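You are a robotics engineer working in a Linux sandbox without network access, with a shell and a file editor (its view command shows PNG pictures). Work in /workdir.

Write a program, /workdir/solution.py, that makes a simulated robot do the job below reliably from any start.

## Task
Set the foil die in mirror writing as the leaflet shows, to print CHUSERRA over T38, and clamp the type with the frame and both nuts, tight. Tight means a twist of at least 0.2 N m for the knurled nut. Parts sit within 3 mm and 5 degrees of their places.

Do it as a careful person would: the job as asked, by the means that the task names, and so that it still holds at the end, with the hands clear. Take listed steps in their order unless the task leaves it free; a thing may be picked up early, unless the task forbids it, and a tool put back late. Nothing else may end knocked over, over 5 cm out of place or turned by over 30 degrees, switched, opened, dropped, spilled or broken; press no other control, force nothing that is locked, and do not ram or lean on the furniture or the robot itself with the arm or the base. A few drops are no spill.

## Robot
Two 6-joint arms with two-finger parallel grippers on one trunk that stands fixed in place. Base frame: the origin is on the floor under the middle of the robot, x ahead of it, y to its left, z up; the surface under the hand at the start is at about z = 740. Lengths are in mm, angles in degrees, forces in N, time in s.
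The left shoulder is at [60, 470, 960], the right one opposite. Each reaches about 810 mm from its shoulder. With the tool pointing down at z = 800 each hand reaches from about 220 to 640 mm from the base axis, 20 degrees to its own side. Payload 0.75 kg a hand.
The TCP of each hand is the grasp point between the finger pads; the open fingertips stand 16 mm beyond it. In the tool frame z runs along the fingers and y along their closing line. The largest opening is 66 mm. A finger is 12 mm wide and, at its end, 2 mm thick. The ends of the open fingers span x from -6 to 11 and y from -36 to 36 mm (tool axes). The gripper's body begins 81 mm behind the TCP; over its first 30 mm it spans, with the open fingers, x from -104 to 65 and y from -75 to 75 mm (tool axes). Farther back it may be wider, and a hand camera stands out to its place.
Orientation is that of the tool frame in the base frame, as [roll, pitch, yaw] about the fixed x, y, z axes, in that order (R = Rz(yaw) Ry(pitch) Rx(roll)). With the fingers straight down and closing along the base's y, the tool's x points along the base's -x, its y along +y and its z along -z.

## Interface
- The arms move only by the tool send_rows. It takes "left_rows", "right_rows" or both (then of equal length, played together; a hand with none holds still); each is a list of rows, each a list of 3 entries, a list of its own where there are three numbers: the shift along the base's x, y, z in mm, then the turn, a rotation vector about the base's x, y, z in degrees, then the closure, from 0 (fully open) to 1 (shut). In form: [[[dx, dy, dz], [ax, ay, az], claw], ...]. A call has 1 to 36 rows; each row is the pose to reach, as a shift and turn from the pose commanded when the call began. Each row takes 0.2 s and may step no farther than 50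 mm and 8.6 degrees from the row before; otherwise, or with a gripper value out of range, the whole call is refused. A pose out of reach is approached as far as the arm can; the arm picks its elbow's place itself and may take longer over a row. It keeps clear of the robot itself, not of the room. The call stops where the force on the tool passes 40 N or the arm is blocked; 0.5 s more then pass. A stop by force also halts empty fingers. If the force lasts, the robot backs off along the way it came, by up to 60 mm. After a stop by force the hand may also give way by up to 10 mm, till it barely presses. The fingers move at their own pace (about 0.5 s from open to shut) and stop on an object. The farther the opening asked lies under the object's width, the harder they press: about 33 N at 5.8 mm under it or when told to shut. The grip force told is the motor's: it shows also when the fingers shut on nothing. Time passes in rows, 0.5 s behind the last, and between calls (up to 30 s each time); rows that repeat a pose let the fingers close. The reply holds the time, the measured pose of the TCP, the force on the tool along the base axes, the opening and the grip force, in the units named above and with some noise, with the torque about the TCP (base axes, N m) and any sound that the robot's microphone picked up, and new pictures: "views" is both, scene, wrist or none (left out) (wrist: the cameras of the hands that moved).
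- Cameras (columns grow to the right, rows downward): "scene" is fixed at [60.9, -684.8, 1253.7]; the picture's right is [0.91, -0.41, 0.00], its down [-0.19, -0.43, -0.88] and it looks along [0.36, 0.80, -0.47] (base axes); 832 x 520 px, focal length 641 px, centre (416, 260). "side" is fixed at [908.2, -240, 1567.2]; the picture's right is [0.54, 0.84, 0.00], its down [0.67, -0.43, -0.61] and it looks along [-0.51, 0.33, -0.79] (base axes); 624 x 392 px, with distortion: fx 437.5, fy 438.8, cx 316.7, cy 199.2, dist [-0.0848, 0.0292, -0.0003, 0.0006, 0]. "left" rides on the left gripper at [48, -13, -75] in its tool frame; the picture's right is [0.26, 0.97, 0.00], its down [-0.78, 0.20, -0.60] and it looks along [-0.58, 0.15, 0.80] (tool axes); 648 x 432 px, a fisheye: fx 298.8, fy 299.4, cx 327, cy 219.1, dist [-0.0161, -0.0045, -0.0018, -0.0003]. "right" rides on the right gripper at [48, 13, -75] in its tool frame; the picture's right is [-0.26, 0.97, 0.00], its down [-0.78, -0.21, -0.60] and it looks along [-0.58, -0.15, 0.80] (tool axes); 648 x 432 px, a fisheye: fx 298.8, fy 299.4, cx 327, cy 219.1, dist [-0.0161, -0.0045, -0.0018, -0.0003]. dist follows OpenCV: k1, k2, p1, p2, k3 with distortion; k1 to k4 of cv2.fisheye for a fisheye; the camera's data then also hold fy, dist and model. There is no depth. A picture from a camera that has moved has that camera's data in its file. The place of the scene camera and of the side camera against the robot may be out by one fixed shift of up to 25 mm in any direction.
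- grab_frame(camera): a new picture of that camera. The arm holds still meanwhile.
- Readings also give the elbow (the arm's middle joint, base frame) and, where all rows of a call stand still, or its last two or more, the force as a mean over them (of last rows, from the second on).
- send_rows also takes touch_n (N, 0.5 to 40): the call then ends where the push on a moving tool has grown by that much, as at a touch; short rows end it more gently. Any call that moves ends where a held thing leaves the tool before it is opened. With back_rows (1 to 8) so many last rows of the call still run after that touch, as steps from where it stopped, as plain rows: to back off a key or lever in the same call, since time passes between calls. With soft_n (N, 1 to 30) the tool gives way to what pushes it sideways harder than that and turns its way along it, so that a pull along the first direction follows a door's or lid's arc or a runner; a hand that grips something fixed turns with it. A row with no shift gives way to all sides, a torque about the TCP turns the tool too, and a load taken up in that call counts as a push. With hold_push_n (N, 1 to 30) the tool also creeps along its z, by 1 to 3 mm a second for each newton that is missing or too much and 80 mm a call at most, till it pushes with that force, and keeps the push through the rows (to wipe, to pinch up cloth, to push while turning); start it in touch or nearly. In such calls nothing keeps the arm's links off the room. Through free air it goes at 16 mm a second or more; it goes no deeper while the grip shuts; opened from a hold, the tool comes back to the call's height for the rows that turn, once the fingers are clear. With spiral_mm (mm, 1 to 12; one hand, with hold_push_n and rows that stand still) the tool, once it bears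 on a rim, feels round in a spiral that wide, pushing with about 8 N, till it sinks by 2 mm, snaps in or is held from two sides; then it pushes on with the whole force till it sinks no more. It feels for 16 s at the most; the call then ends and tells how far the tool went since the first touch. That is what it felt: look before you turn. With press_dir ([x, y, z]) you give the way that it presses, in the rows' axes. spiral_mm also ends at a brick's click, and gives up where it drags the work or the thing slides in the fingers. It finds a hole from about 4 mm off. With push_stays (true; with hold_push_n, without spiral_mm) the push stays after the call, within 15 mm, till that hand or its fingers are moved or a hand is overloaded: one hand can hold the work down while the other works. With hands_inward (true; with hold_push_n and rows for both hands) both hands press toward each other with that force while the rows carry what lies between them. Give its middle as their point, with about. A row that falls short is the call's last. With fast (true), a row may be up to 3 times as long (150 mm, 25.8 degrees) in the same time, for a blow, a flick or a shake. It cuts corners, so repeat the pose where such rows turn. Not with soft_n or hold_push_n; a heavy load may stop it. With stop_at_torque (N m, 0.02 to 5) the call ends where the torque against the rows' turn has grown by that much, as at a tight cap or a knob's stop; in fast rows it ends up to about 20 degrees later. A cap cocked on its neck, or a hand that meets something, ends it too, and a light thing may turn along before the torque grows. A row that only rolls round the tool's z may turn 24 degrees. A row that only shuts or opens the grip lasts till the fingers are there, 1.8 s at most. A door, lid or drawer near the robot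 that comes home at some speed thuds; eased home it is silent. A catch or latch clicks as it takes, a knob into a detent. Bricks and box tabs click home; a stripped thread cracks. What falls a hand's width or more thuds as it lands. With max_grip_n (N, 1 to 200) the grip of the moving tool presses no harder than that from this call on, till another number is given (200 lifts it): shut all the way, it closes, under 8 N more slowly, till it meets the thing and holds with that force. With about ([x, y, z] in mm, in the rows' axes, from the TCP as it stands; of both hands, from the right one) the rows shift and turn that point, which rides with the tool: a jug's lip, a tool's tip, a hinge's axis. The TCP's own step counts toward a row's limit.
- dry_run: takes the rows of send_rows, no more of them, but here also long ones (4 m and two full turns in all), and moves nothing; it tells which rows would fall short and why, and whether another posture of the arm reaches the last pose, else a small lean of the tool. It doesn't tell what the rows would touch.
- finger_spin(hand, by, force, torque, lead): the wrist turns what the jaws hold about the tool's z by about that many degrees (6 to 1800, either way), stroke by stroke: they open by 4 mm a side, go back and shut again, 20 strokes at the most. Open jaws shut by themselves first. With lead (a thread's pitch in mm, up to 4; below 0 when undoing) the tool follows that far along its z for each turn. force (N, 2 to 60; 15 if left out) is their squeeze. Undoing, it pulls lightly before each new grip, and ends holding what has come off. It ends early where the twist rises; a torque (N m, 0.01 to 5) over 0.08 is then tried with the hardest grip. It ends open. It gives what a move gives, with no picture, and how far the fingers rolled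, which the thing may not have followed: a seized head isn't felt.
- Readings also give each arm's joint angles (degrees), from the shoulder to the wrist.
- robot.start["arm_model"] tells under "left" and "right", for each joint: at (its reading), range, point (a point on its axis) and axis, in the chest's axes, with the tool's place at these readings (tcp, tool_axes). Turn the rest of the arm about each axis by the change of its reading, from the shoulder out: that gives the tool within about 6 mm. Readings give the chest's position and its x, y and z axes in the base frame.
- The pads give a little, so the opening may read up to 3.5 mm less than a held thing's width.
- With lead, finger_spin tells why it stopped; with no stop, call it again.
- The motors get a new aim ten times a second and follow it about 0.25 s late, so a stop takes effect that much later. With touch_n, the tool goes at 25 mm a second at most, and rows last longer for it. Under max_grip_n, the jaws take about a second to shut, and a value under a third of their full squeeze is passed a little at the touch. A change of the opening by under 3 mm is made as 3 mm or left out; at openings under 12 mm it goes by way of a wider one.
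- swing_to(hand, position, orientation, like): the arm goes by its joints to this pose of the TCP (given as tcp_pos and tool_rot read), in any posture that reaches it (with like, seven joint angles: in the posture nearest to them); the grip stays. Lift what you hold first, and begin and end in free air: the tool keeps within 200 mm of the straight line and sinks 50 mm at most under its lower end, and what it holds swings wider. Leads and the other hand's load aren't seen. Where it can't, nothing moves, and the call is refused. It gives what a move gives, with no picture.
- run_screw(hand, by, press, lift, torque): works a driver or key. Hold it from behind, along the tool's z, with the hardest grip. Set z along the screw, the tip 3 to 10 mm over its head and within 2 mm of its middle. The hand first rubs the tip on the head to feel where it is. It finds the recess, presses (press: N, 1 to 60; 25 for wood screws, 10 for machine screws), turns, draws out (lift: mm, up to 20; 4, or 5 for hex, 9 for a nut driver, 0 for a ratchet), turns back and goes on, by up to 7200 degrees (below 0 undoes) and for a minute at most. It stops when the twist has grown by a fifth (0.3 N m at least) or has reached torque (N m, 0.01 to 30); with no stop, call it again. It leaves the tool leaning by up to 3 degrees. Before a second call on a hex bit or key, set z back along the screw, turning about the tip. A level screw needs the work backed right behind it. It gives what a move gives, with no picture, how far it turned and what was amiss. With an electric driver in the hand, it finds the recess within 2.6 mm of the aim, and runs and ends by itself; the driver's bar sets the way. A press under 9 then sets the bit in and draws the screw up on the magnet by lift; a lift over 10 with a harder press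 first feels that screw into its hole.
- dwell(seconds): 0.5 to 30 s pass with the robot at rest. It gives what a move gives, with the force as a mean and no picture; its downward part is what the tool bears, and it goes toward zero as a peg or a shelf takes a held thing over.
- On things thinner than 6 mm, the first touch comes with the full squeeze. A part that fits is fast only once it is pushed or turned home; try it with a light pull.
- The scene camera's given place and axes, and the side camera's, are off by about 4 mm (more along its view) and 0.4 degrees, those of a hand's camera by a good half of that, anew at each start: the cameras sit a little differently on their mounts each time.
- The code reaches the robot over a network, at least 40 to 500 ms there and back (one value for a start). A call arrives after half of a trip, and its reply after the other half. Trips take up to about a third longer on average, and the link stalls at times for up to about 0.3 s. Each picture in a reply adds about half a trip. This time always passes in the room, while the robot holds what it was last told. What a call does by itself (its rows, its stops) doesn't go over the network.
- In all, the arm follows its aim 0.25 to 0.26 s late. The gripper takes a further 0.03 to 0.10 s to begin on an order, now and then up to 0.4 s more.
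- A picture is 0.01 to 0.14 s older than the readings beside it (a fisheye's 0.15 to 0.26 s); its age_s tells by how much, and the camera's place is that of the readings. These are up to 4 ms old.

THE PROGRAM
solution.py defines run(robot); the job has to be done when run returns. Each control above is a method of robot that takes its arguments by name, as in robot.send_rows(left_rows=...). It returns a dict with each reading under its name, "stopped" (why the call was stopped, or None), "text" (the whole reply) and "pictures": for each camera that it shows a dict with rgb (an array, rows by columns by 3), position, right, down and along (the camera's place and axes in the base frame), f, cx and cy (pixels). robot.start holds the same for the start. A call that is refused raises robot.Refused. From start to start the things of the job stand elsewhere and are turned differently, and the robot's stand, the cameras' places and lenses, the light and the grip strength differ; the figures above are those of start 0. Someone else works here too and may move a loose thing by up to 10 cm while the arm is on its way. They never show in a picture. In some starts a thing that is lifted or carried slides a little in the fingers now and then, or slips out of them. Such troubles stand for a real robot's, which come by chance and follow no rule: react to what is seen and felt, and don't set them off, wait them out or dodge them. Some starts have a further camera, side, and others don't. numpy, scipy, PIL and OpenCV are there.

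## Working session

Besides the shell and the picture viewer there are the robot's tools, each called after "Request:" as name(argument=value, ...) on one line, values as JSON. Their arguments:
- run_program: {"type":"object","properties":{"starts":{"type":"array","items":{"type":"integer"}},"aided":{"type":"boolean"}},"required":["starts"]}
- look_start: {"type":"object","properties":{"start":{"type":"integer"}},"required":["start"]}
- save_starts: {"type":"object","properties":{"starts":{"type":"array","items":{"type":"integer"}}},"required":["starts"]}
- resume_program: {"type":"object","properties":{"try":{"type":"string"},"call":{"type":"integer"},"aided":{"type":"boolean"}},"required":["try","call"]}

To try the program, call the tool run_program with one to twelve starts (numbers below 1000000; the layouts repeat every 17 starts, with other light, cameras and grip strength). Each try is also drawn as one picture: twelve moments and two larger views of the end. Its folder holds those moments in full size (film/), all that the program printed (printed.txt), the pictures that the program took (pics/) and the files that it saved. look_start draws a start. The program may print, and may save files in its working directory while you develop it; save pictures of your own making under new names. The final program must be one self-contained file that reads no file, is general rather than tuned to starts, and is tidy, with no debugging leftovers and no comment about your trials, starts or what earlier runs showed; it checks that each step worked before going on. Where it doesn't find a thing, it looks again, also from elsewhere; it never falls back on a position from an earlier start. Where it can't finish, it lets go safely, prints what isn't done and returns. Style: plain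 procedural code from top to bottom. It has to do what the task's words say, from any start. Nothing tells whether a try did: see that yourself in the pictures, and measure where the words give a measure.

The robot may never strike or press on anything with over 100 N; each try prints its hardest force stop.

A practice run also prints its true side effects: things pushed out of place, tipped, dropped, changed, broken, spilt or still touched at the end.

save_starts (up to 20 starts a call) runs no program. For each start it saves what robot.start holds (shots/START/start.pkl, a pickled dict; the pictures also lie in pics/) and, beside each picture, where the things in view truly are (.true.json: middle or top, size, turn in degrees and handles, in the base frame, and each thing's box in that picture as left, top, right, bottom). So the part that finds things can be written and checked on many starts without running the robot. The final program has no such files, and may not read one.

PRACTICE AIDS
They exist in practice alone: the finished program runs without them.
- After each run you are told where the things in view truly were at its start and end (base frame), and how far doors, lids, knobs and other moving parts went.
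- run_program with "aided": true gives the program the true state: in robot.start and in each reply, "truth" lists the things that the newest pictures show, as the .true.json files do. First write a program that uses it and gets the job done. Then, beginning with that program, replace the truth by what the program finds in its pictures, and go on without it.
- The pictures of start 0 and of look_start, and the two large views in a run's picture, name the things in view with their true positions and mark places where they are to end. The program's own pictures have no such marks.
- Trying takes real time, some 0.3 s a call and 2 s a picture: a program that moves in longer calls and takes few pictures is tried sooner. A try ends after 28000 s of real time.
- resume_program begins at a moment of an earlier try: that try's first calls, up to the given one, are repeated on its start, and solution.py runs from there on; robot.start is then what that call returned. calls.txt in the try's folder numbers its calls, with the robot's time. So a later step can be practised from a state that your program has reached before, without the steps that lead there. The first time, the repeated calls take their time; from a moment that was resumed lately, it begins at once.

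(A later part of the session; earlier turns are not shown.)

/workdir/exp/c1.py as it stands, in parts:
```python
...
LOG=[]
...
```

View /workdir/v/a.png

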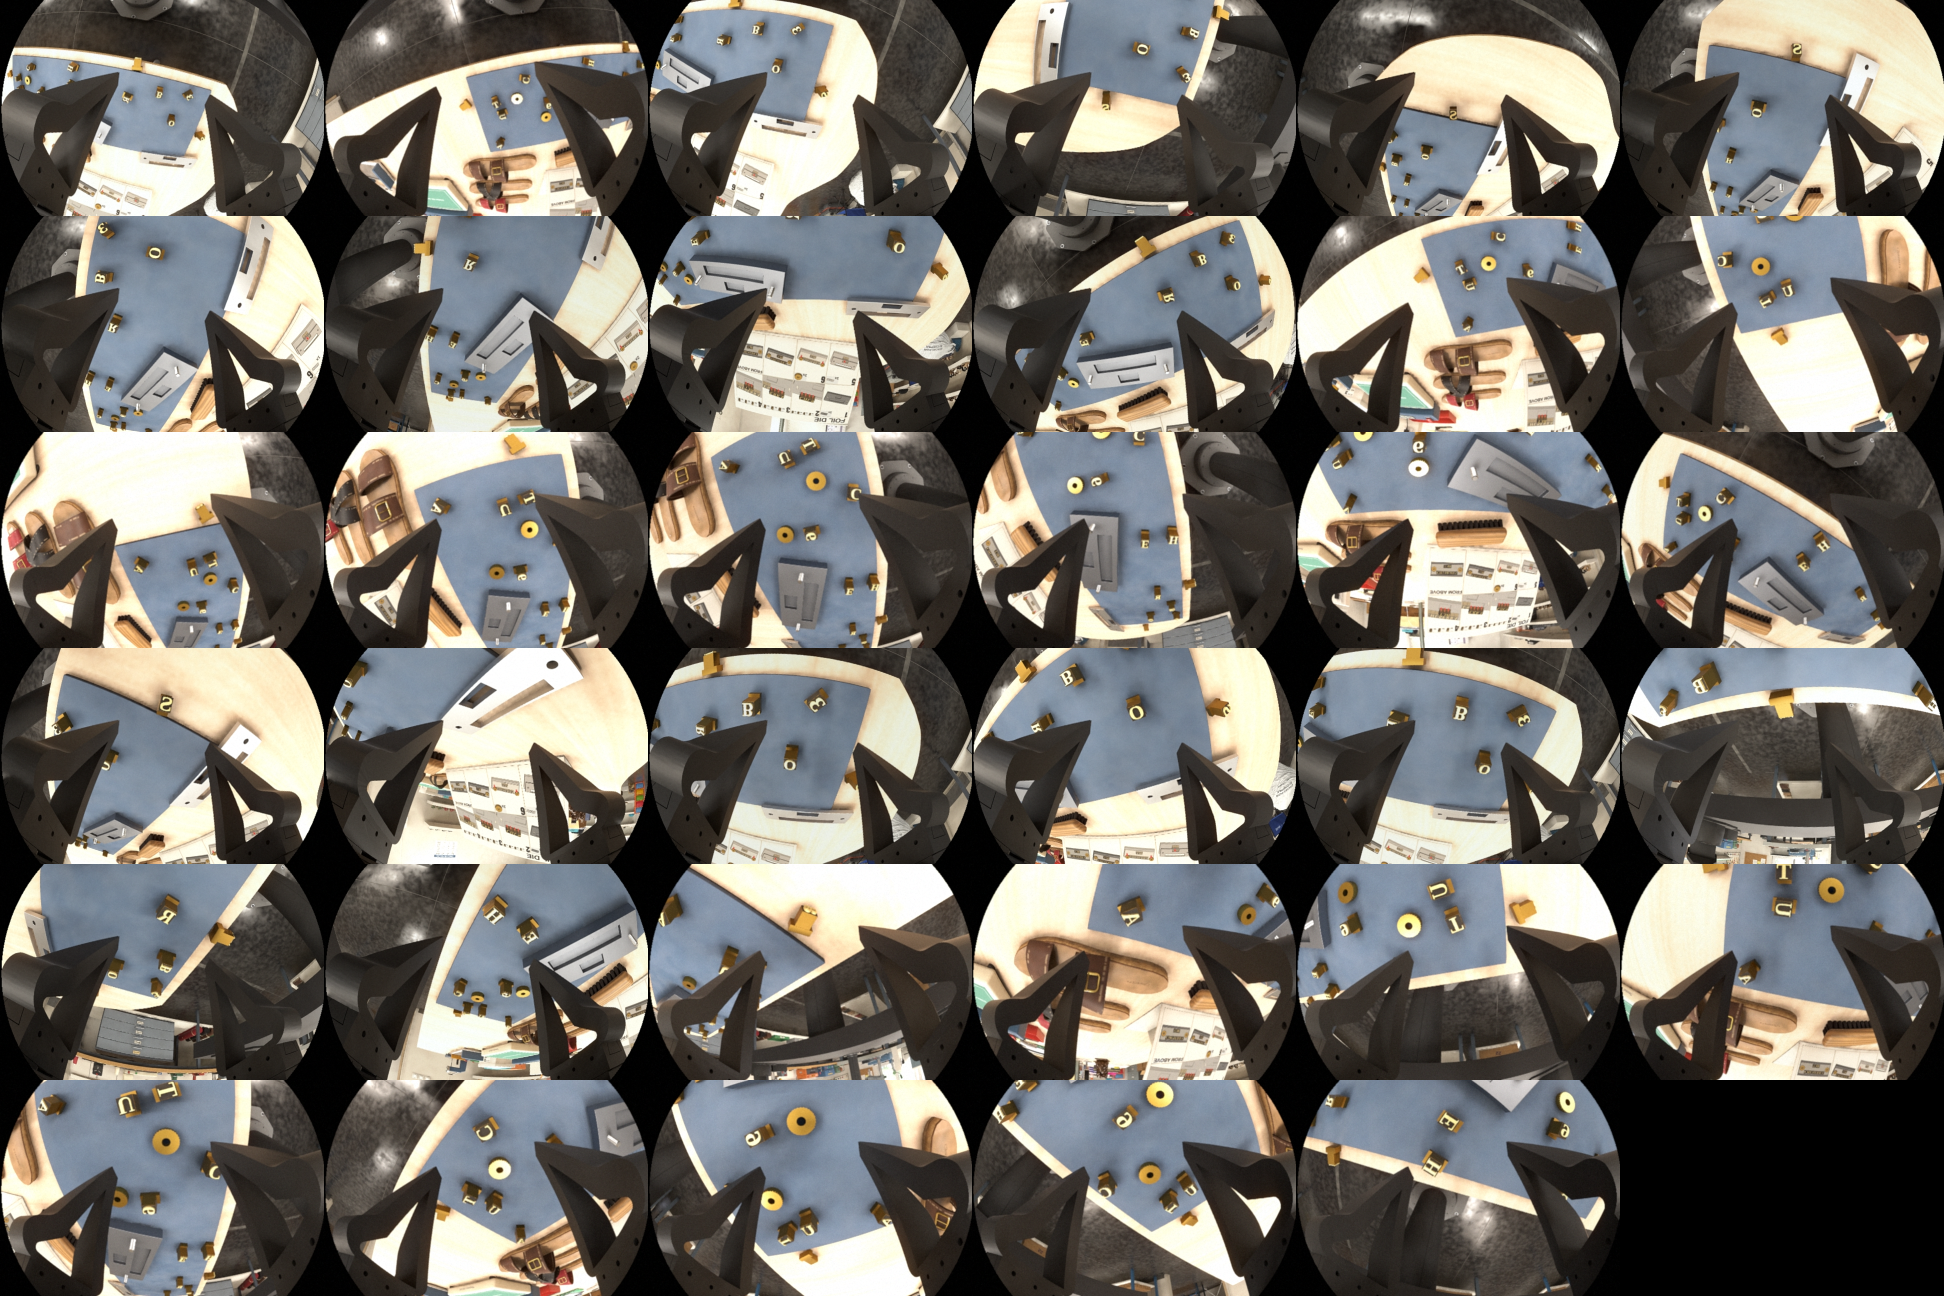

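Request:
run_program(starts=[0,3,4,5,6,7,8,9,11,12,14,15], aided=true)

```text
start 0: the program ran to its end; ended at 207 s after 50 calls; force stops 0; side effects: none; picture: runs/013_start0/film.png
truly, at the start (base frame, mm): type holder middle [499.0, 26.0, 768.0], turned 73.0 degrees; letter c type middle [402.0, -249.0, 762.0], turned 116.0 degrees; letter h type middle [331.0, 78.0, 762.0], turned -13.0 degrees; letter u type middle [441.0, 178.0, 762.0], turned -141.0 degrees; letter s type middle [329.0, 163.0, 762.0], turned -17.0 degrees; letter e type middle [367.0, 143.0, 762.0], turned 6.0 degrees; letter r type middle [334.0, 36.0, 762.0], turned 66.0 degrees; letter r type middle [360.0, 322.0, 762.0], turned 28.0 degrees; letter a type middle [495.0, -284.0, 762.0], turned 114.0 degrees; letter t type middle [359.0, -199.0, 762.0], turned 12.0 degrees; figure three type middle [364.0, 95.0, 762.0], turned -19.0 degrees; figure eight type middle [375.0, -118.0, 762.0], turned 135.0 degrees; clamp frame middle [555.0, 270.0, 752.0], turned -177.0 degrees; knurled nut middle [356.0, -53.0, 753.0], turned 12.0 degrees; knurled nut middle [332.0, -286.0, 753.0], turned 110.0 degrees; figure six type middle [422.0, -115.0, 762.0], turned -90.0 degrees
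truly, at the end (base frame, mm): type holder middle [499.0, 26.0, 768.0], turned 73.0 degrees; letter c type middle [481.0, -230.0, 762.0], turned 117.0 degrees; letter h type middle [331.0, 78.0, 762.0], turned -13.0 degrees; letter u type middle [441.0, 178.0, 762.0], turned -141.0 degrees; letter s type middle [329.0, 163.0, 762.0], turned -17.0 degrees; letter e type middle [367.0, 143.0, 762.0], turned 6.0 degrees; letter r type middle [334.0, 36.0, 762.0], turned 66.0 degrees; letter r type middle [360.0, 322.0, 762.0], turned 28.0 degrees; letter a type middle [495.0, -284.0, 762.0], turned 114.0 degrees; letter t type middle [359.0, -199.0, 762.0], turned 12.0 degrees; figure three type middle [364.0, 95.0, 762.0], turned -19.0 degrees; figure eight type middle [375.0, -118.0, 762.0], turned 135.0 degrees; clamp frame middle [555.0, 270.0, 752.0], turned -177.0 degrees; knurled nut middle [356.0, -53.0, 753.0], turned 12.0 degrees; knurled nut middle [332.0, -286.0, 753.0], turned 110.0 degrees; letter b type middle [357.0, 222.0, 762.0], turned -90.0 degrees
mat 436.0 16.0 [436.  16.]
stops []

start 3: the program ran to its end; ended at 216 s after 54 calls; force stops 0; side effects: none; picture: runs/013_start3/film.png
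truly, at the start (base frame, mm): type holder middle [396.0, 66.0, 768.0], turned -4.0 degrees; letter c type middle [440.0, -243.0, 762.0], turned 179.0 degrees; letter h type middle [528.0, 79.0, 762.0], turned -93.0 degrees; letter u type middle [344.0, -35.0, 762.0], turned -124.0 degrees; letter s type middle [584.0, -19.0, 746.0], turned 3.0 degrees; letter e type middle [483.0, -102.0, 762.0], turned -123.0 degrees; letter r type middle [426.0, -289.0, 762.0], turned -60.0 degrees; letter r type middle [400.0, -17.0, 762.0], turned 67.0 degrees; letter a type middle [498.0, -175.0, 762.0], turned -119.0 degrees; letter t type middle [532.0, -68.0, 762.0], turned -85.0 degrees; figure three type middle [434.0, 311.0, 762.0], turned 128.0 degrees; figure eight type middle [527.0, -14.0, 762.0], turned 59.0 degrees; clamp frame middle [529.0, 303.0, 752.0], turned -87.0 degrees; knurled nut middle [366.0, 141.0, 753.0], turned 175.0 degrees; knurled nut middle [445.0, -17.0, 753.0], turned -41.0 degrees; letter b type middle [357.0, 222.0, 762.0], turned -90.0 degrees
truly, at the end (base frame, mm): type holder middle [396.0, 66.0, 768.0], turned -4.0 degrees; letter c type middle [440.0, -243.0, 762.0], turned 179.0 degrees; letter h type middle [528.0, 79.0, 762.0], turned -93.0 degrees; letter u type middle [344.0, -35.0, 762.0], turned -124.0 degrees; letter s type middle [584.0, -19.0, 746.0], turned 3.0 degrees; letter e type middle [483.0, -102.0, 762.0], turned -123.0 degrees; letter r type middle [426.0, -289.0, 762.0], turned -60.0 degrees; letter r type middle [400.0, -17.0, 762.0], turned 67.0 degrees; letter a type middle [498.0, -175.0, 762.0], turned -119.0 degrees; letter t type middle [532.0, -68.0, 762.0], turned -85.0 degrees; figure three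 type middle [434.0, 311.0, 762.0], turned 128.0 degrees; figure eight type middle [527.0, -14.0, 762.0], turned 59.0 degrees; clamp frame middle [529.0, 303.0, 752.0], turned -87.0 degrees; knurled nut middle [366.0, 141.0, 753.0], turned 175.0 degrees; knurled nut middle [445.0, -17.0, 753.0], turned -41.0 degrees; letter b type middle [357.0, 222.0, 762.0], turned -90.0 degrees
mat 436.0 48.0 [428.  16.]
stops []

start 4: the program ran to its end; ended at 205 s after 52 calls; force stops 0; side effects: none; picture: runs/013_start4/film.png
truly, at the start (base frame, mm): type holder middle [397.0, 48.0, 768.0], turned 90.0 degrees; letter c type middle [302.0, -18.0, 762.0], turned 49.0 degrees; letter h type middle [301.0, 345.0, 762.0], turned -118.0 degrees; letter u type middle [371.0, -268.0, 762.0], turned -81.0 degrees; letter s type middle [401.0, 234.0, 762.0], turned 3.0 degrees; letter e type middle [501.0, -106.0, 762.0], turned -161.0 degrees; letter r type middle [392.0, 173.0, 762.0], turned 28.0 degrees; letter r type middle [280.0, 35.0, 762.0], turned -166.0 degrees; letter a type middle [323.0, -340.0, 754.0], turned 113.0 degrees; letter t type middle [429.0, -325.0, 750.0], turned -157.0 degrees; figure three type middle [282.0, 86.0, 762.0], turned 12.0 degrees; figure eight type middle [488.0, -43.0, 762.0], turned -90.0 degrees; clamp frame middle [494.0, 267.0, 752.0], turned -64.0 degrees; knurled nut middle [497.0, 35.0, 753.0], turned 158.0 degrees; knurled nut middle [467.0, -276.0, 753.0], turned 163.0 degrees; letter b type middle [307.0, 222.0, 762.0], turned -90.0 degrees
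truly, at the end (base frame, mm): type holder middle [397.0, 48.0, 768.0], turned 90.0 degrees; letter c type middle [302.0, -18.0, 762.0], turned 49.0 degrees; letter h type middle [301.0, 345.0, 762.0], turned -118.0 degrees; letter u type middle [371.0, -268.0, 762.0], turned -81.0 degrees; letter s type middle [401.0, 234.0, 762.0], turned 3.0 degrees; letter e type middle [501.0, -106.0, 762.0], turned -161.0 degrees; letter r type middle [392.0, 173.0, 762.0], turned 28.0 degrees; letter r type middle [280.0, 35.0, 762.0], turned -166.0 degrees; letter a type middle [323.0, -340.0, 754.0], turned 113.0 degrees; letter t type middle [429.0, -325.0, 750.0], turned -157.0 degrees; figure three type middle [282.0, 86.0, 762.0], turned 12.0 degrees; figure eight type middle [488.0, -43.0, 762.0], turned -90.0 degrees; clamp frame middle [494.0, 267.0, 752.0], turned -64.0 degrees; knurled nut middle [497.0, 35.0, 753.0], turned 158.0 degrees; knurled nut middle [467.0, -276.0, 753.0], turned 163.0 degrees; letter o type middle [372.0, 269.0, 762.0], turned -90.0 degrees
mat 396.0 40.0 [388.  40.]
stops []

start 5: the program ran to its end; ended at 194 s after 47 calls; force stops 0; side effects: none; picture: runs/013_start5/film.png
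truly, at the start (base frame, mm): type holder middle [437.0, 80.0, 768.0], turned -90.0 degrees; letter c type middle [511.0, 99.0, 762.0], turned 134.0 degrees; letter h type middle [379.0, 235.0, 762.0], turned -136.0 degrees; letter u type middle [351.0, 17.0, 762.0], turned -154.0 degrees; letter s type middle [338.0, 354.0, 762.0], turned 120.0 degrees; letter e type middle [527.0, 168.0, 762.0], turned 100.0 degrees; letter r type middle [301.0, 61.0, 747.0], turned -180.0 degrees; letter r type middle [332.0, -59.0, 762.0], turned 166.0 degrees; letter a type middle [313.0, -207.0, 754.0], turned -166.0 degrees; letter t type middle [470.0, -42.0, 762.0], turned 9.0 degrees; figure three type middle [382.0, 316.0, 762.0], turned -157.0 degrees; figure eight type middle [547.0, 39.0, 762.0], turned 9.0 degrees; clamp frame middle [546.0, 269.0, 752.0], turned -147.0 degrees; knurled nut middle [357.0, 148.0, 753.0], turned -38.0 degrees; knurled nut middle [359.0, -198.0, 753.0], turned -164.0 degrees; figure six type middle [422.0, -65.0, 762.0], turned -90.0 degrees
truly, at the end (base frame, mm): type holder middle [437.0, 80.0, 768.0], turned -90.0 degrees; letter c type middle [511.0, 99.0, 762.0], turned 134.0 degrees; letter h type middle [379.0, 235.0, 762.0], turned -136.0 degrees; letter u type middle [351.0, 17.0, 762.0], turned -154.0 degrees; letter s type middle [338.0, 354.0, 762.0], turned 120.0 degrees; letter e type middle [527.0, 168.0, 762.0], turned 100.0 degrees; letter r type middle [301.0, 61.0, 747.0], turned -180.0 degrees; letter r type middle [332.0, -59.0, 762.0], turned 166.0 degrees; letter a type middle [313.0, -207.0, 754.0], turned -166.0 degrees; letter t type middle [470.0, -42.0, 762.0], turned 9.0 degrees; figure three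 type middle [382.0, 316.0, 762.0], turned -157.0 degrees; figure eight type middle [547.0, 39.0, 762.0], turned 9.0 degrees; clamp frame middle [546.0, 269.0, 752.0], turned -147.0 degrees; knurled nut middle [357.0, 148.0, 753.0], turned -38.0 degrees; knurled nut middle [359.0, -198.0, 753.0], turned -164.0 degrees; letter b type middle [357.0, 272.0, 762.0], turned -90.0 degrees
mat 428.0 96.0 [428.  88.]
stops []

start 6: the program ran to its end; ended at 212 s after 50 calls; force stops 0; side effects: none; picture: runs/013_start6/film.png
truly, at the start (base frame, mm): type holder middle [487.0, -20.0, 768.0], turned -90.0 degrees; letter c type middle [383.0, -128.0, 762.0], turned -60.0 degrees; letter h type middle [583.0, 13.0, 762.0], turned -16.0 degrees; letter u type middle [465.0, -328.0, 762.0], turned 146.0 degrees; letter s type middle [386.0, 22.0, 762.0], turned 140.0 degrees; letter e type middle [490.0, 279.0, 762.0], turned 108.0 degrees; letter r type middle [570.0, -118.0, 762.0], turned 109.0 degrees; letter r type middle [418.0, -76.0, 762.0], turned 139.0 degrees; letter a type middle [527.0, -374.0, 750.0], turned 11.0 degrees; letter t type middle [529.0, -140.0, 762.0], turned -106.0 degrees; figure three type middle [379.0, 62.0, 762.0], turned -70.0 degrees; figure eight type middle [555.0, -302.0, 762.0], turned -169.0 degrees; clamp frame middle [593.0, 202.0, 752.0], turned 95.0 degrees; knurled nut middle [593.0, -203.0, 753.0], turned 56.0 degrees; knurled nut middle [491.0, -208.0, 753.0], turned -109.0 degrees; figure six type middle [472.0, -165.0, 762.0], turned -90.0 degrees
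truly, at the end (base frame, mm): type holder middle [487.0, -20.0, 768.0], turned -90.0 degrees; letter c type middle [383.0, -128.0, 762.0], turned -60.0 degrees; letter h type middle [583.0, 13.0, 762.0], turned -16.0 degrees; letter u type middle [465.0, -328.0, 762.0], turned 146.0 degrees; letter s type middle [386.0, 22.0, 762.0], turned 140.0 degrees; letter e type middle [490.0, 279.0, 762.0], turned 108.0 degrees; letter r type middle [570.0, -118.0, 762.0], turned 109.0 degrees; letter r type middle [418.0, -76.0, 762.0], turned 139.0 degrees; letter a type middle [527.0, -374.0, 750.0], turned 11.0 degrees; letter t type middle [529.0, -140.0, 762.0], turned -106.0 degrees; figure three type middle [379.0, 62.0, 762.0], turned -70.0 degrees; figure eight type middle [555.0, -302.0, 762.0], turned -169.0 degrees; clamp frame middle [593.0, 202.0, 752.0], turned 95.0 degrees; knurled nut middle [593.0, -203.0, 753.0], turned 56.0 degrees; knurled nut middle [491.0, -208.0, 753.0], turned -109.0 degrees; letter b type middle [407.0, 172.0, 762.0], turned -90.0 degrees
mat 492.0 -16.0 [492. -16.]
stops []

start 7: the program ran to its end; ended at 219 s after 54 calls; force stops 0; side effects: none; picture: runs/013_start7/film.png
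truly, at the start (base frame, mm): type holder middle [380.0, 68.0, 768.0], turned -90.0 degrees; letter c type middle [276.0, -97.0, 762.0], turned -80.0 degrees; letter h type middle [466.0, 57.0, 762.0], turned -69.0 degrees; letter u type middle [419.0, -139.0, 762.0], turned -10.0 degrees; letter s type middle [457.0, -15.0, 762.0], turned 82.0 degrees; letter e type middle [304.0, 96.0, 762.0], turned -173.0 degrees; letter r type middle [312.0, 15.0, 762.0], turned 58.0 degrees; letter r type middle [517.0, 253.0, 758.0], turned -77.0 degrees; letter a type middle [270.0, -152.0, 762.0], turned 66.0 degrees; letter t type middle [480.0, -240.0, 762.0], turned -71.0 degrees; figure three type middle [278.0, 171.0, 762.0], turned 139.0 degrees; figure eight type middle [420.0, -227.0, 762.0], turned 4.0 degrees; clamp frame middle [437.0, 378.0, 752.0], turned -4.0 degrees; knurled nut middle [486.0, -70.0, 753.0], turned -15.0 degrees; knurled nut middle [370.0, -197.0, 753.0], turned -57.0 degrees; letter b type middle [301.0, 261.0, 762.0], turned -90.0 degrees
truly, at the end (base frame, mm): type holder middle [380.0, 68.0, 768.0], turned -90.0 degrees; letter c type middle [276.0, -97.0, 762.0], turned -80.0 degrees; letter h type middle [466.0, 57.0, 762.0], turned -69.0 degrees; letter u type middle [419.0, -139.0, 762.0], turned -10.0 degrees; letter s type middle [457.0, -15.0, 762.0], turned 82.0 degrees; letter e type middle [304.0, 96.0, 762.0], turned -173.0 degrees; letter r type middle [312.0, 15.0, 762.0], turned 58.0 degrees; letter a type middle [270.0, -152.0, 762.0], turned 66.0 degrees; letter t type middle [480.0, -240.0, 762.0], turned -71.0 degrees; figure three type middle [278.0, 171.0, 762.0], turned 139.0 degrees; figure eight type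 middle [420.0, -227.0, 762.0], turned 4.0 degrees; clamp frame middle [437.0, 378.0, 752.0], turned -4.0 degrees; knurled nut middle [486.0, -70.0, 753.0], turned -15.0 degrees; knurled nut middle [370.0, -197.0, 753.0], turned -57.0 degrees; letter b type middle [301.0, 261.0, 762.0], turned -90.0 degrees; letter o type middle [366.0, 307.0, 762.0], turned -90.0 degrees
mat 388.0 72.0 [396.  72.]
stops []

start 8: the program ran to its end; ended at 191 s after 50 calls; force stops 0; side effects: none; picture: runs/013_start8/film.png
truly, at the start (base frame, mm): type holder middle [433.0, 77.0, 768.0], turned -90.0 degrees; letter c type middle [521.0, 123.0, 762.0], turned 43.0 degrees; letter h type middle [340.0, 415.0, 748.0], turned -78.0 degrees; letter u type middle [467.0, -43.0, 762.0], turned 152.0 degrees; letter s type middle [325.0, 158.0, 762.0], turned 23.0 degrees; letter e type middle [333.0, 202.0, 762.0], turned 16.0 degrees; letter r type middle [334.0, -224.0, 762.0], turned -70.0 degrees; letter r type middle [584.0, 356.0, 747.0], turned 31.0 degrees; letter a type middle [531.0, -229.0, 762.0], turned -77.0 degrees; letter t type middle [351.0, 103.0, 762.0], turned 113.0 degrees; figure three type middle [577.0, 166.0, 746.0], turned 37.0 degrees; figure eight type middle [470.0, -132.0, 762.0], turned -23.0 degrees; clamp frame middle [507.0, 292.0, 752.0], turned -90.0 degrees; knurled nut middle [440.0, 218.0, 753.0], turned -173.0 degrees; knurled nut middle [539.0, -147.0, 753.0], turned -132.0 degrees; letter b type middle [352.0, 269.0, 762.0], turned -90.0 degrees
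truly, at the end (base frame, mm): type holder middle [433.0, 77.0, 768.0], turned -90.0 degrees; letter c type middle [521.0, 123.0, 762.0], turned 43.0 degrees; letter h type middle [340.0, 415.0, 748.0], turned -78.0 degrees; letter u type middle [467.0, -43.0, 762.0], turned 152.0 degrees; letter s type middle [325.0, 158.0, 762.0], turned 23.0 degrees; letter e type middle [333.0, 202.0, 762.0], turned 16.0 degrees; letter r type middle [334.0, -224.0, 762.0], turned -70.0 degrees; letter r type middle [584.0, 356.0, 747.0], turned 31.0 degrees; letter a type middle [531.0, -229.0, 762.0], turned -77.0 degrees; letter t type middle [351.0, 103.0, 762.0], turned 113.0 degrees; figure three type middle [577.0, 166.0, 746.0], turned 37.0 degrees; figure eight type middle [470.0, -132.0, 762.0], turned -23.0 degrees; clamp frame middle [507.0, 292.0, 752.0], turned -90.0 degrees; knurled nut middle [440.0, 218.0, 753.0], turned -173.0 degrees; knurled nut middle [539.0, -147.0, 753.0], turned -132.0 degrees; letter b type middle [352.0, 269.0, 762.0], turned -90.0 degrees
mat 452.0 88.0 [460.  88.]
stops []

start 9: the program ran to its end; ended at 194 s after 50 calls; force stops 0; side effects: none; picture: runs/013_start9/film.png
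truly, at the start (base frame, mm): type holder middle [487.0, 80.0, 768.0], turned -90.0 degrees; letter c type middle [462.0, -210.0, 762.0], turned 141.0 degrees; letter h type middle [417.0, 238.0, 762.0], turned -96.0 degrees; letter u type middle [381.0, -122.0, 762.0], turned 10.0 degrees; letter s type middle [572.0, 207.0, 762.0], turned -23.0 degrees; letter e type middle [416.0, 128.0, 762.0], turned 2.0 degrees; letter r type middle [515.0, -263.0, 747.0], turned -152.0 degrees; letter r type middle [581.0, 398.0, 762.0], turned 100.0 degrees; letter a type middle [583.0, -60.0, 762.0], turned -26.0 degrees; letter t type middle [420.0, 35.0, 762.0], turned 151.0 degrees; figure three type middle [421.0, 354.0, 762.0], turned 85.0 degrees; figure eight type middle [587.0, -261.0, 746.0], turned -33.0 degrees; clamp frame middle [601.0, 307.0, 752.0], turned -22.0 degrees; knurled nut middle [378.0, 122.0, 753.0], turned -160.0 degrees; knurled nut middle [472.0, -254.0, 745.0], turned 173.0 degrees; letter b type middle [407.0, 272.0, 762.0], turned -90.0 degrees
truly, at the end (base frame, mm): type holder middle [487.0, 80.0, 768.0], turned -90.0 degrees; letter c type middle [462.0, -210.0, 762.0], turned 141.0 degrees; letter h type middle [417.0, 238.0, 762.0], turned -96.0 degrees; letter u type middle [381.0, -122.0, 762.0], turned 10.0 degrees; letter s type middle [572.0, 207.0, 762.0], turned -23.0 degrees; letter e type middle [416.0, 128.0, 762.0], turned 2.0 degrees; letter r type middle [573.0, -308.0, 747.0], turned -97.0 degrees; letter r type middle [581.0, 398.0, 762.0], turned 100.0 degrees; letter a type middle [583.0, -60.0, 762.0], turned -26.0 degrees; letter t type middle [420.0, 35.0, 762.0], turned 151.0 degrees; figure three type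 middle [421.0, 354.0, 762.0], turned 85.0 degrees; figure eight type middle [587.0, -261.0, 746.0], turned -33.0 degrees; clamp frame middle [601.0, 307.0, 752.0], turned -22.0 degrees; knurled nut middle [378.0, 122.0, 753.0], turned -160.0 degrees; knurled nut middle [472.0, -254.0, 745.0], turned 173.0 degrees; letter b type middle [407.0, 272.0, 762.0], turned -90.0 degrees
mat 484.0 80.0 [476.  72.]
stops []

start 11: the program ran to its end; ended at 230 s after 54 calls; force stops 0; side effects: none; picture: runs/013_start11/film.png
truly, at the start (base frame, mm): type holder middle [509.0, -27.0, 768.0], turned 149.0 degrees; letter c type middle [505.0, -191.0, 762.0], turned -149.0 degrees; letter h type middle [586.0, 130.0, 762.0], turned -120.0 degrees; letter u type middle [465.0, 134.0, 762.0], turned 31.0 degrees; letter s type middle [401.0, 292.0, 762.0], turned 36.0 degrees; letter e type middle [368.0, -20.0, 762.0], turned -32.0 degrees; letter r type middle [400.0, 160.0, 762.0], turned -88.0 degrees; letter r type middle [637.0, 85.0, 750.0], turned 82.0 degrees; letter a type middle [502.0, -303.0, 762.0], turned 21.0 degrees; letter t type middle [480.0, -271.0, 762.0], turned 59.0 degrees; figure three type middle [405.0, 101.0, 762.0], turned -84.0 degrees; figure eight type middle [371.0, -263.0, 762.0], turned -30.0 degrees; clamp frame middle [535.0, 296.0, 752.0], turned -91.0 degrees; knurled nut middle [408.0, -161.0, 753.0], turned 128.0 degrees; knurled nut middle [550.0, -275.0, 753.0], turned 129.0 degrees; figure six type middle [465.0, -133.0, 762.0], turned -90.0 degrees
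truly, at the end (base frame, mm): type holder middle [509.0, -27.0, 768.0], turned 149.0 degrees; letter c type middle [505.0, -191.0, 762.0], turned -149.0 degrees; letter h type middle [586.0, 130.0, 762.0], turned -120.0 degrees; letter u type middle [465.0, 134.0, 762.0], turned 31.0 degrees; letter s type middle [401.0, 292.0, 762.0], turned 36.0 degrees; letter e type middle [368.0, -20.0, 762.0], turned -32.0 degrees; letter r type middle [400.0, 160.0, 762.0], turned -88.0 degrees; letter r type middle [637.0, 85.0, 750.0], turned 82.0 degrees; letter a type middle [502.0, -303.0, 762.0], turned 21.0 degrees; letter t type middle [480.0, -271.0, 762.0], turned 59.0 degrees; figure three type middle [405.0, 101.0, 762.0], turned -84.0 degrees; figure eight type middle [371.0, -263.0, 762.0], turned -30.0 degrees; clamp frame middle [535.0, 296.0, 752.0], turned -91.0 degrees; knurled nut middle [408.0, -161.0, 753.0], turned 128.0 degrees; knurled nut middle [550.0, -275.0, 753.0], turned 129.0 degrees; letter b type middle [401.0, 204.0, 762.0], turned -90.0 degrees
mat 484.0 8.0 [484.   8.]
stops []

start 12: the program ran to its end; ended at 226 s after 54 calls; force stops 0; side effects: none; picture: runs/013_start12/film.png
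truly, at the start (base frame, mm): type holder middle [505.0, 40.0, 768.0], turned 112.0 degrees; letter c type middle [502.0, -252.0, 762.0], turned 133.0 degrees; letter h type middle [360.0, 254.0, 758.0], turned -71.0 degrees; letter u type middle [395.0, 30.0, 762.0], turned 153.0 degrees; letter s type middle [624.0, 205.0, 754.0], turned -3.0 degrees; letter e type middle [387.0, -70.0, 762.0], turned 57.0 degrees; letter r type middle [410.0, -217.0, 762.0], turned -33.0 degrees; letter r type middle [394.0, 116.0, 762.0], turned -51.0 degrees; letter a type middle [375.0, -258.0, 762.0], turned -118.0 degrees; letter t type middle [556.0, -202.0, 762.0], turned 22.0 degrees; figure three type middle [488.0, 185.0, 762.0], turned 13.0 degrees; figure eight type middle [540.0, -288.0, 762.0], turned 5.0 degrees; clamp frame middle [534.0, 305.0, 752.0], turned -91.0 degrees; knurled nut middle [455.0, -152.0, 753.0], turned -153.0 degrees; knurled nut middle [580.0, -90.0, 753.0], turned 170.0 degrees; letter b type middle [407.0, 222.0, 762.0], turned -90.0 degrees
truly, at the end (base frame, mm): type holder middle [505.0, 40.0, 768.0], turned 112.0 degrees; letter c type middle [502.0, -252.0, 762.0], turned 133.0 degrees; letter h type middle [360.0, 254.0, 758.0], turned -71.0 degrees; letter u type middle [455.0, -26.0, 762.0], turned 123.0 degrees; letter s type middle [624.0, 205.0, 754.0], turned -3.0 degrees; letter e type middle [387.0, -70.0, 762.0], turned 57.0 degrees; letter r type middle [410.0, -217.0, 762.0], turned -33.0 degrees; letter r type middle [394.0, 116.0, 762.0], turned -51.0 degrees; letter a type middle [375.0, -258.0, 762.0], turned -118.0 degrees; letter t type middle [556.0, -202.0, 762.0], turned 22.0 degrees; figure three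 type middle [488.0, 185.0, 762.0], turned 13.0 degrees; figure eight type middle [540.0, -288.0, 762.0], turned 5.0 degrees; clamp frame middle [534.0, 305.0, 752.0], turned -91.0 degrees; knurled nut middle [455.0, -152.0, 753.0], turned -153.0 degrees; knurled nut middle [580.0, -90.0, 753.0], turned 170.0 degrees; letter b type middle [407.0, 222.0, 762.0], turned -90.0 degrees
mat 476.0 32.0 [476.  40.]
stops []

start 14: the program ran to its end; ended at 250 s after 55 calls; force stops 0; side effects: none; picture: runs/013_start14/film.png
truly, at the start (base frame, mm): type holder middle [387.0, 30.0, 768.0], turned -90.0 degrees; letter c type middle [330.0, -186.0, 762.0], turned 76.0 degrees; letter h type middle [491.0, 60.0, 762.0], turned 13.0 degrees; letter u type middle [476.0, 23.0, 762.0], turned 90.0 degrees; letter s type middle [433.0, 330.0, 762.0], turned -4.0 degrees; letter e type middle [392.0, 327.0, 762.0], turned 136.0 degrees; letter r type middle [340.0, 166.0, 762.0], turned 37.0 degrees; letter r type middle [481.0, 349.0, 762.0], turned 39.0 degrees; letter a type middle [533.0, -63.0, 747.0], turned -32.0 degrees; letter t type middle [441.0, -324.0, 750.0], turned -166.0 degrees; figure three type middle [305.0, 345.0, 762.0], turned 92.0 degrees; figure eight type middle [462.0, -101.0, 762.0], turned 93.0 degrees; clamp frame middle [518.0, 241.0, 751.0], turned -17.0 degrees; knurled nut middle [309.0, 76.0, 753.0], turned -60.0 degrees; knurled nut middle [336.0, -258.0, 753.0], turned -2.0 degrees; figure six type middle [372.0, -115.0, 762.0], turned -90.0 degrees
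truly, at the end (base frame, mm): type holder middle [387.0, 30.0, 768.0], turned -90.0 degrees; letter c type middle [330.0, -186.0, 762.0], turned 76.0 degrees; letter h type middle [491.0, 60.0, 762.0], turned 13.0 degrees; letter u type middle [476.0, 23.0, 762.0], turned 90.0 degrees; letter s type middle [433.0, 330.0, 762.0], turned -4.0 degrees; letter e type middle [392.0, 327.0, 762.0], turned 136.0 degrees; letter r type middle [340.0, 166.0, 762.0], turned 37.0 degrees; letter r type middle [481.0, 349.0, 762.0], turned 39.0 degrees; letter a type middle [533.0, -63.0, 747.0], turned -32.0 degrees; letter t type middle [441.0, -324.0, 750.0], turned -166.0 degrees; figure three type middle [305.0, 345.0, 762.0], turned 92.0 degrees; figure eight type middle [462.0, -101.0, 762.0], turned 93.0 degrees; clamp frame middle [518.0, 241.0, 751.0], turned -17.0 degrees; knurled nut middle [309.0, 76.0, 753.0], turned -60.0 degrees; knurled nut middle [336.0, -258.0, 753.0], turned -2.0 degrees; letter o type middle [372.0, 269.0, 762.0], turned -90.0 degrees
mat 372.0 40.0 [372.  40.]
stops []

start 15: the program ran to its end; ended at 221 s after 55 calls; force stops 0; side effects: none; picture: runs/013_start15/film.png
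truly, at the start (base frame, mm): type holder middle [386.0, 27.0, 768.0], turned -91.0 degrees; letter c type middle [495.0, -42.0, 762.0], turned 35.0 degrees; letter h type middle [340.0, 371.0, 748.0], turned 119.0 degrees; letter u type middle [469.0, -272.0, 762.0], turned -143.0 degrees; letter s type middle [329.0, 147.0, 762.0], turned -49.0 degrees; letter e type middle [388.0, 185.0, 762.0], turned 16.0 degrees; letter r type middle [288.0, -145.0, 762.0], turned -142.0 degrees; letter r type middle [500.0, 80.0, 762.0], turned -146.0 degrees; letter a type middle [286.0, 23.0, 762.0], turned 157.0 degrees; letter t type middle [288.0, -81.0, 762.0], turned 119.0 degrees; figure three type middle [316.0, 80.0, 762.0], turned 115.0 degrees; figure eight type middle [316.0, -219.0, 762.0], turned -110.0 degrees; clamp frame middle [514.0, 263.0, 752.0], turned -142.0 degrees; knurled nut middle [270.0, 92.0, 752.0], turned -93.0 degrees; knurled nut middle [420.0, -217.0, 753.0], turned -163.0 degrees; figure six type middle [369.0, -118.0, 762.0], turned -91.0 degrees
truly, at the end (base frame, mm): type holder middle [386.0, 27.0, 768.0], turned -91.0 degrees; letter c type middle [495.0, -42.0, 762.0], turned 35.0 degrees; letter h type middle [340.0, 371.0, 748.0], turned 119.0 degrees; letter u type middle [469.0, -272.0, 762.0], turned -143.0 degrees; letter s type middle [329.0, 147.0, 762.0], turned -49.0 degrees; letter e type middle [388.0, 185.0, 762.0], turned 16.0 degrees; letter r type middle [288.0, -145.0, 762.0], turned -142.0 degrees; letter r type middle [500.0, 80.0, 762.0], turned -146.0 degrees; letter a type middle [286.0, 23.0, 762.0], turned 157.0 degrees; letter t type middle [288.0, -81.0, 762.0], turned 119.0 degrees; figure three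 type middle [316.0, 80.0, 762.0], turned 115.0 degrees; figure eight type middle [316.0, -219.0, 762.0], turned -110.0 degrees; clamp frame middle [514.0, 263.0, 752.0], turned -142.0 degrees; knurled nut middle [270.0, 92.0, 752.0], turned -93.0 degrees; knurled nut middle [420.0, -217.0, 753.0], turned -163.0 degrees; letter o type middle [373.0, 266.0, 762.0], turned -91.0 degrees
mat 388.0 24.0 [388.   8.]
stops []
```

```bash
cd /workdir; df -h . | tail -1
```

```text
/dev/vda        252G  2.5G   79G   4% /
```

```bash
cd /workdir; ls; ls p exp src runs
```

```text
armfit.py
cams13.pkl
cams13_1.0.pkl
cams13_2.2.pkl
dims.py
exp
mont.py
p
pics
plot.py
runs
shots
solution.py
src
start0
t.py
v
exp:
c1.py
common.py
e1.py
e2.py
e3.py
e4.py
e5.py
e6.py
e7.py

p:
00_head.py
10_geometry.py
20_arm.py
30_motion.py
40_camera.py
60_calibrate.py

runs:
002_start2
003_start0
004_start0
004_start13
004_start8
005_start13
006_start13
007_start13
008_start13
009_start13
010_start13
011_start1
011_start2
012_start1
012_start2
013_start0
013_start11
013_start12
013_start14
013_start15
013_start3
013_start4
013_start5
013_start6
013_start7
013_start8
013_start9

src:
base0.py
vis0.py
```

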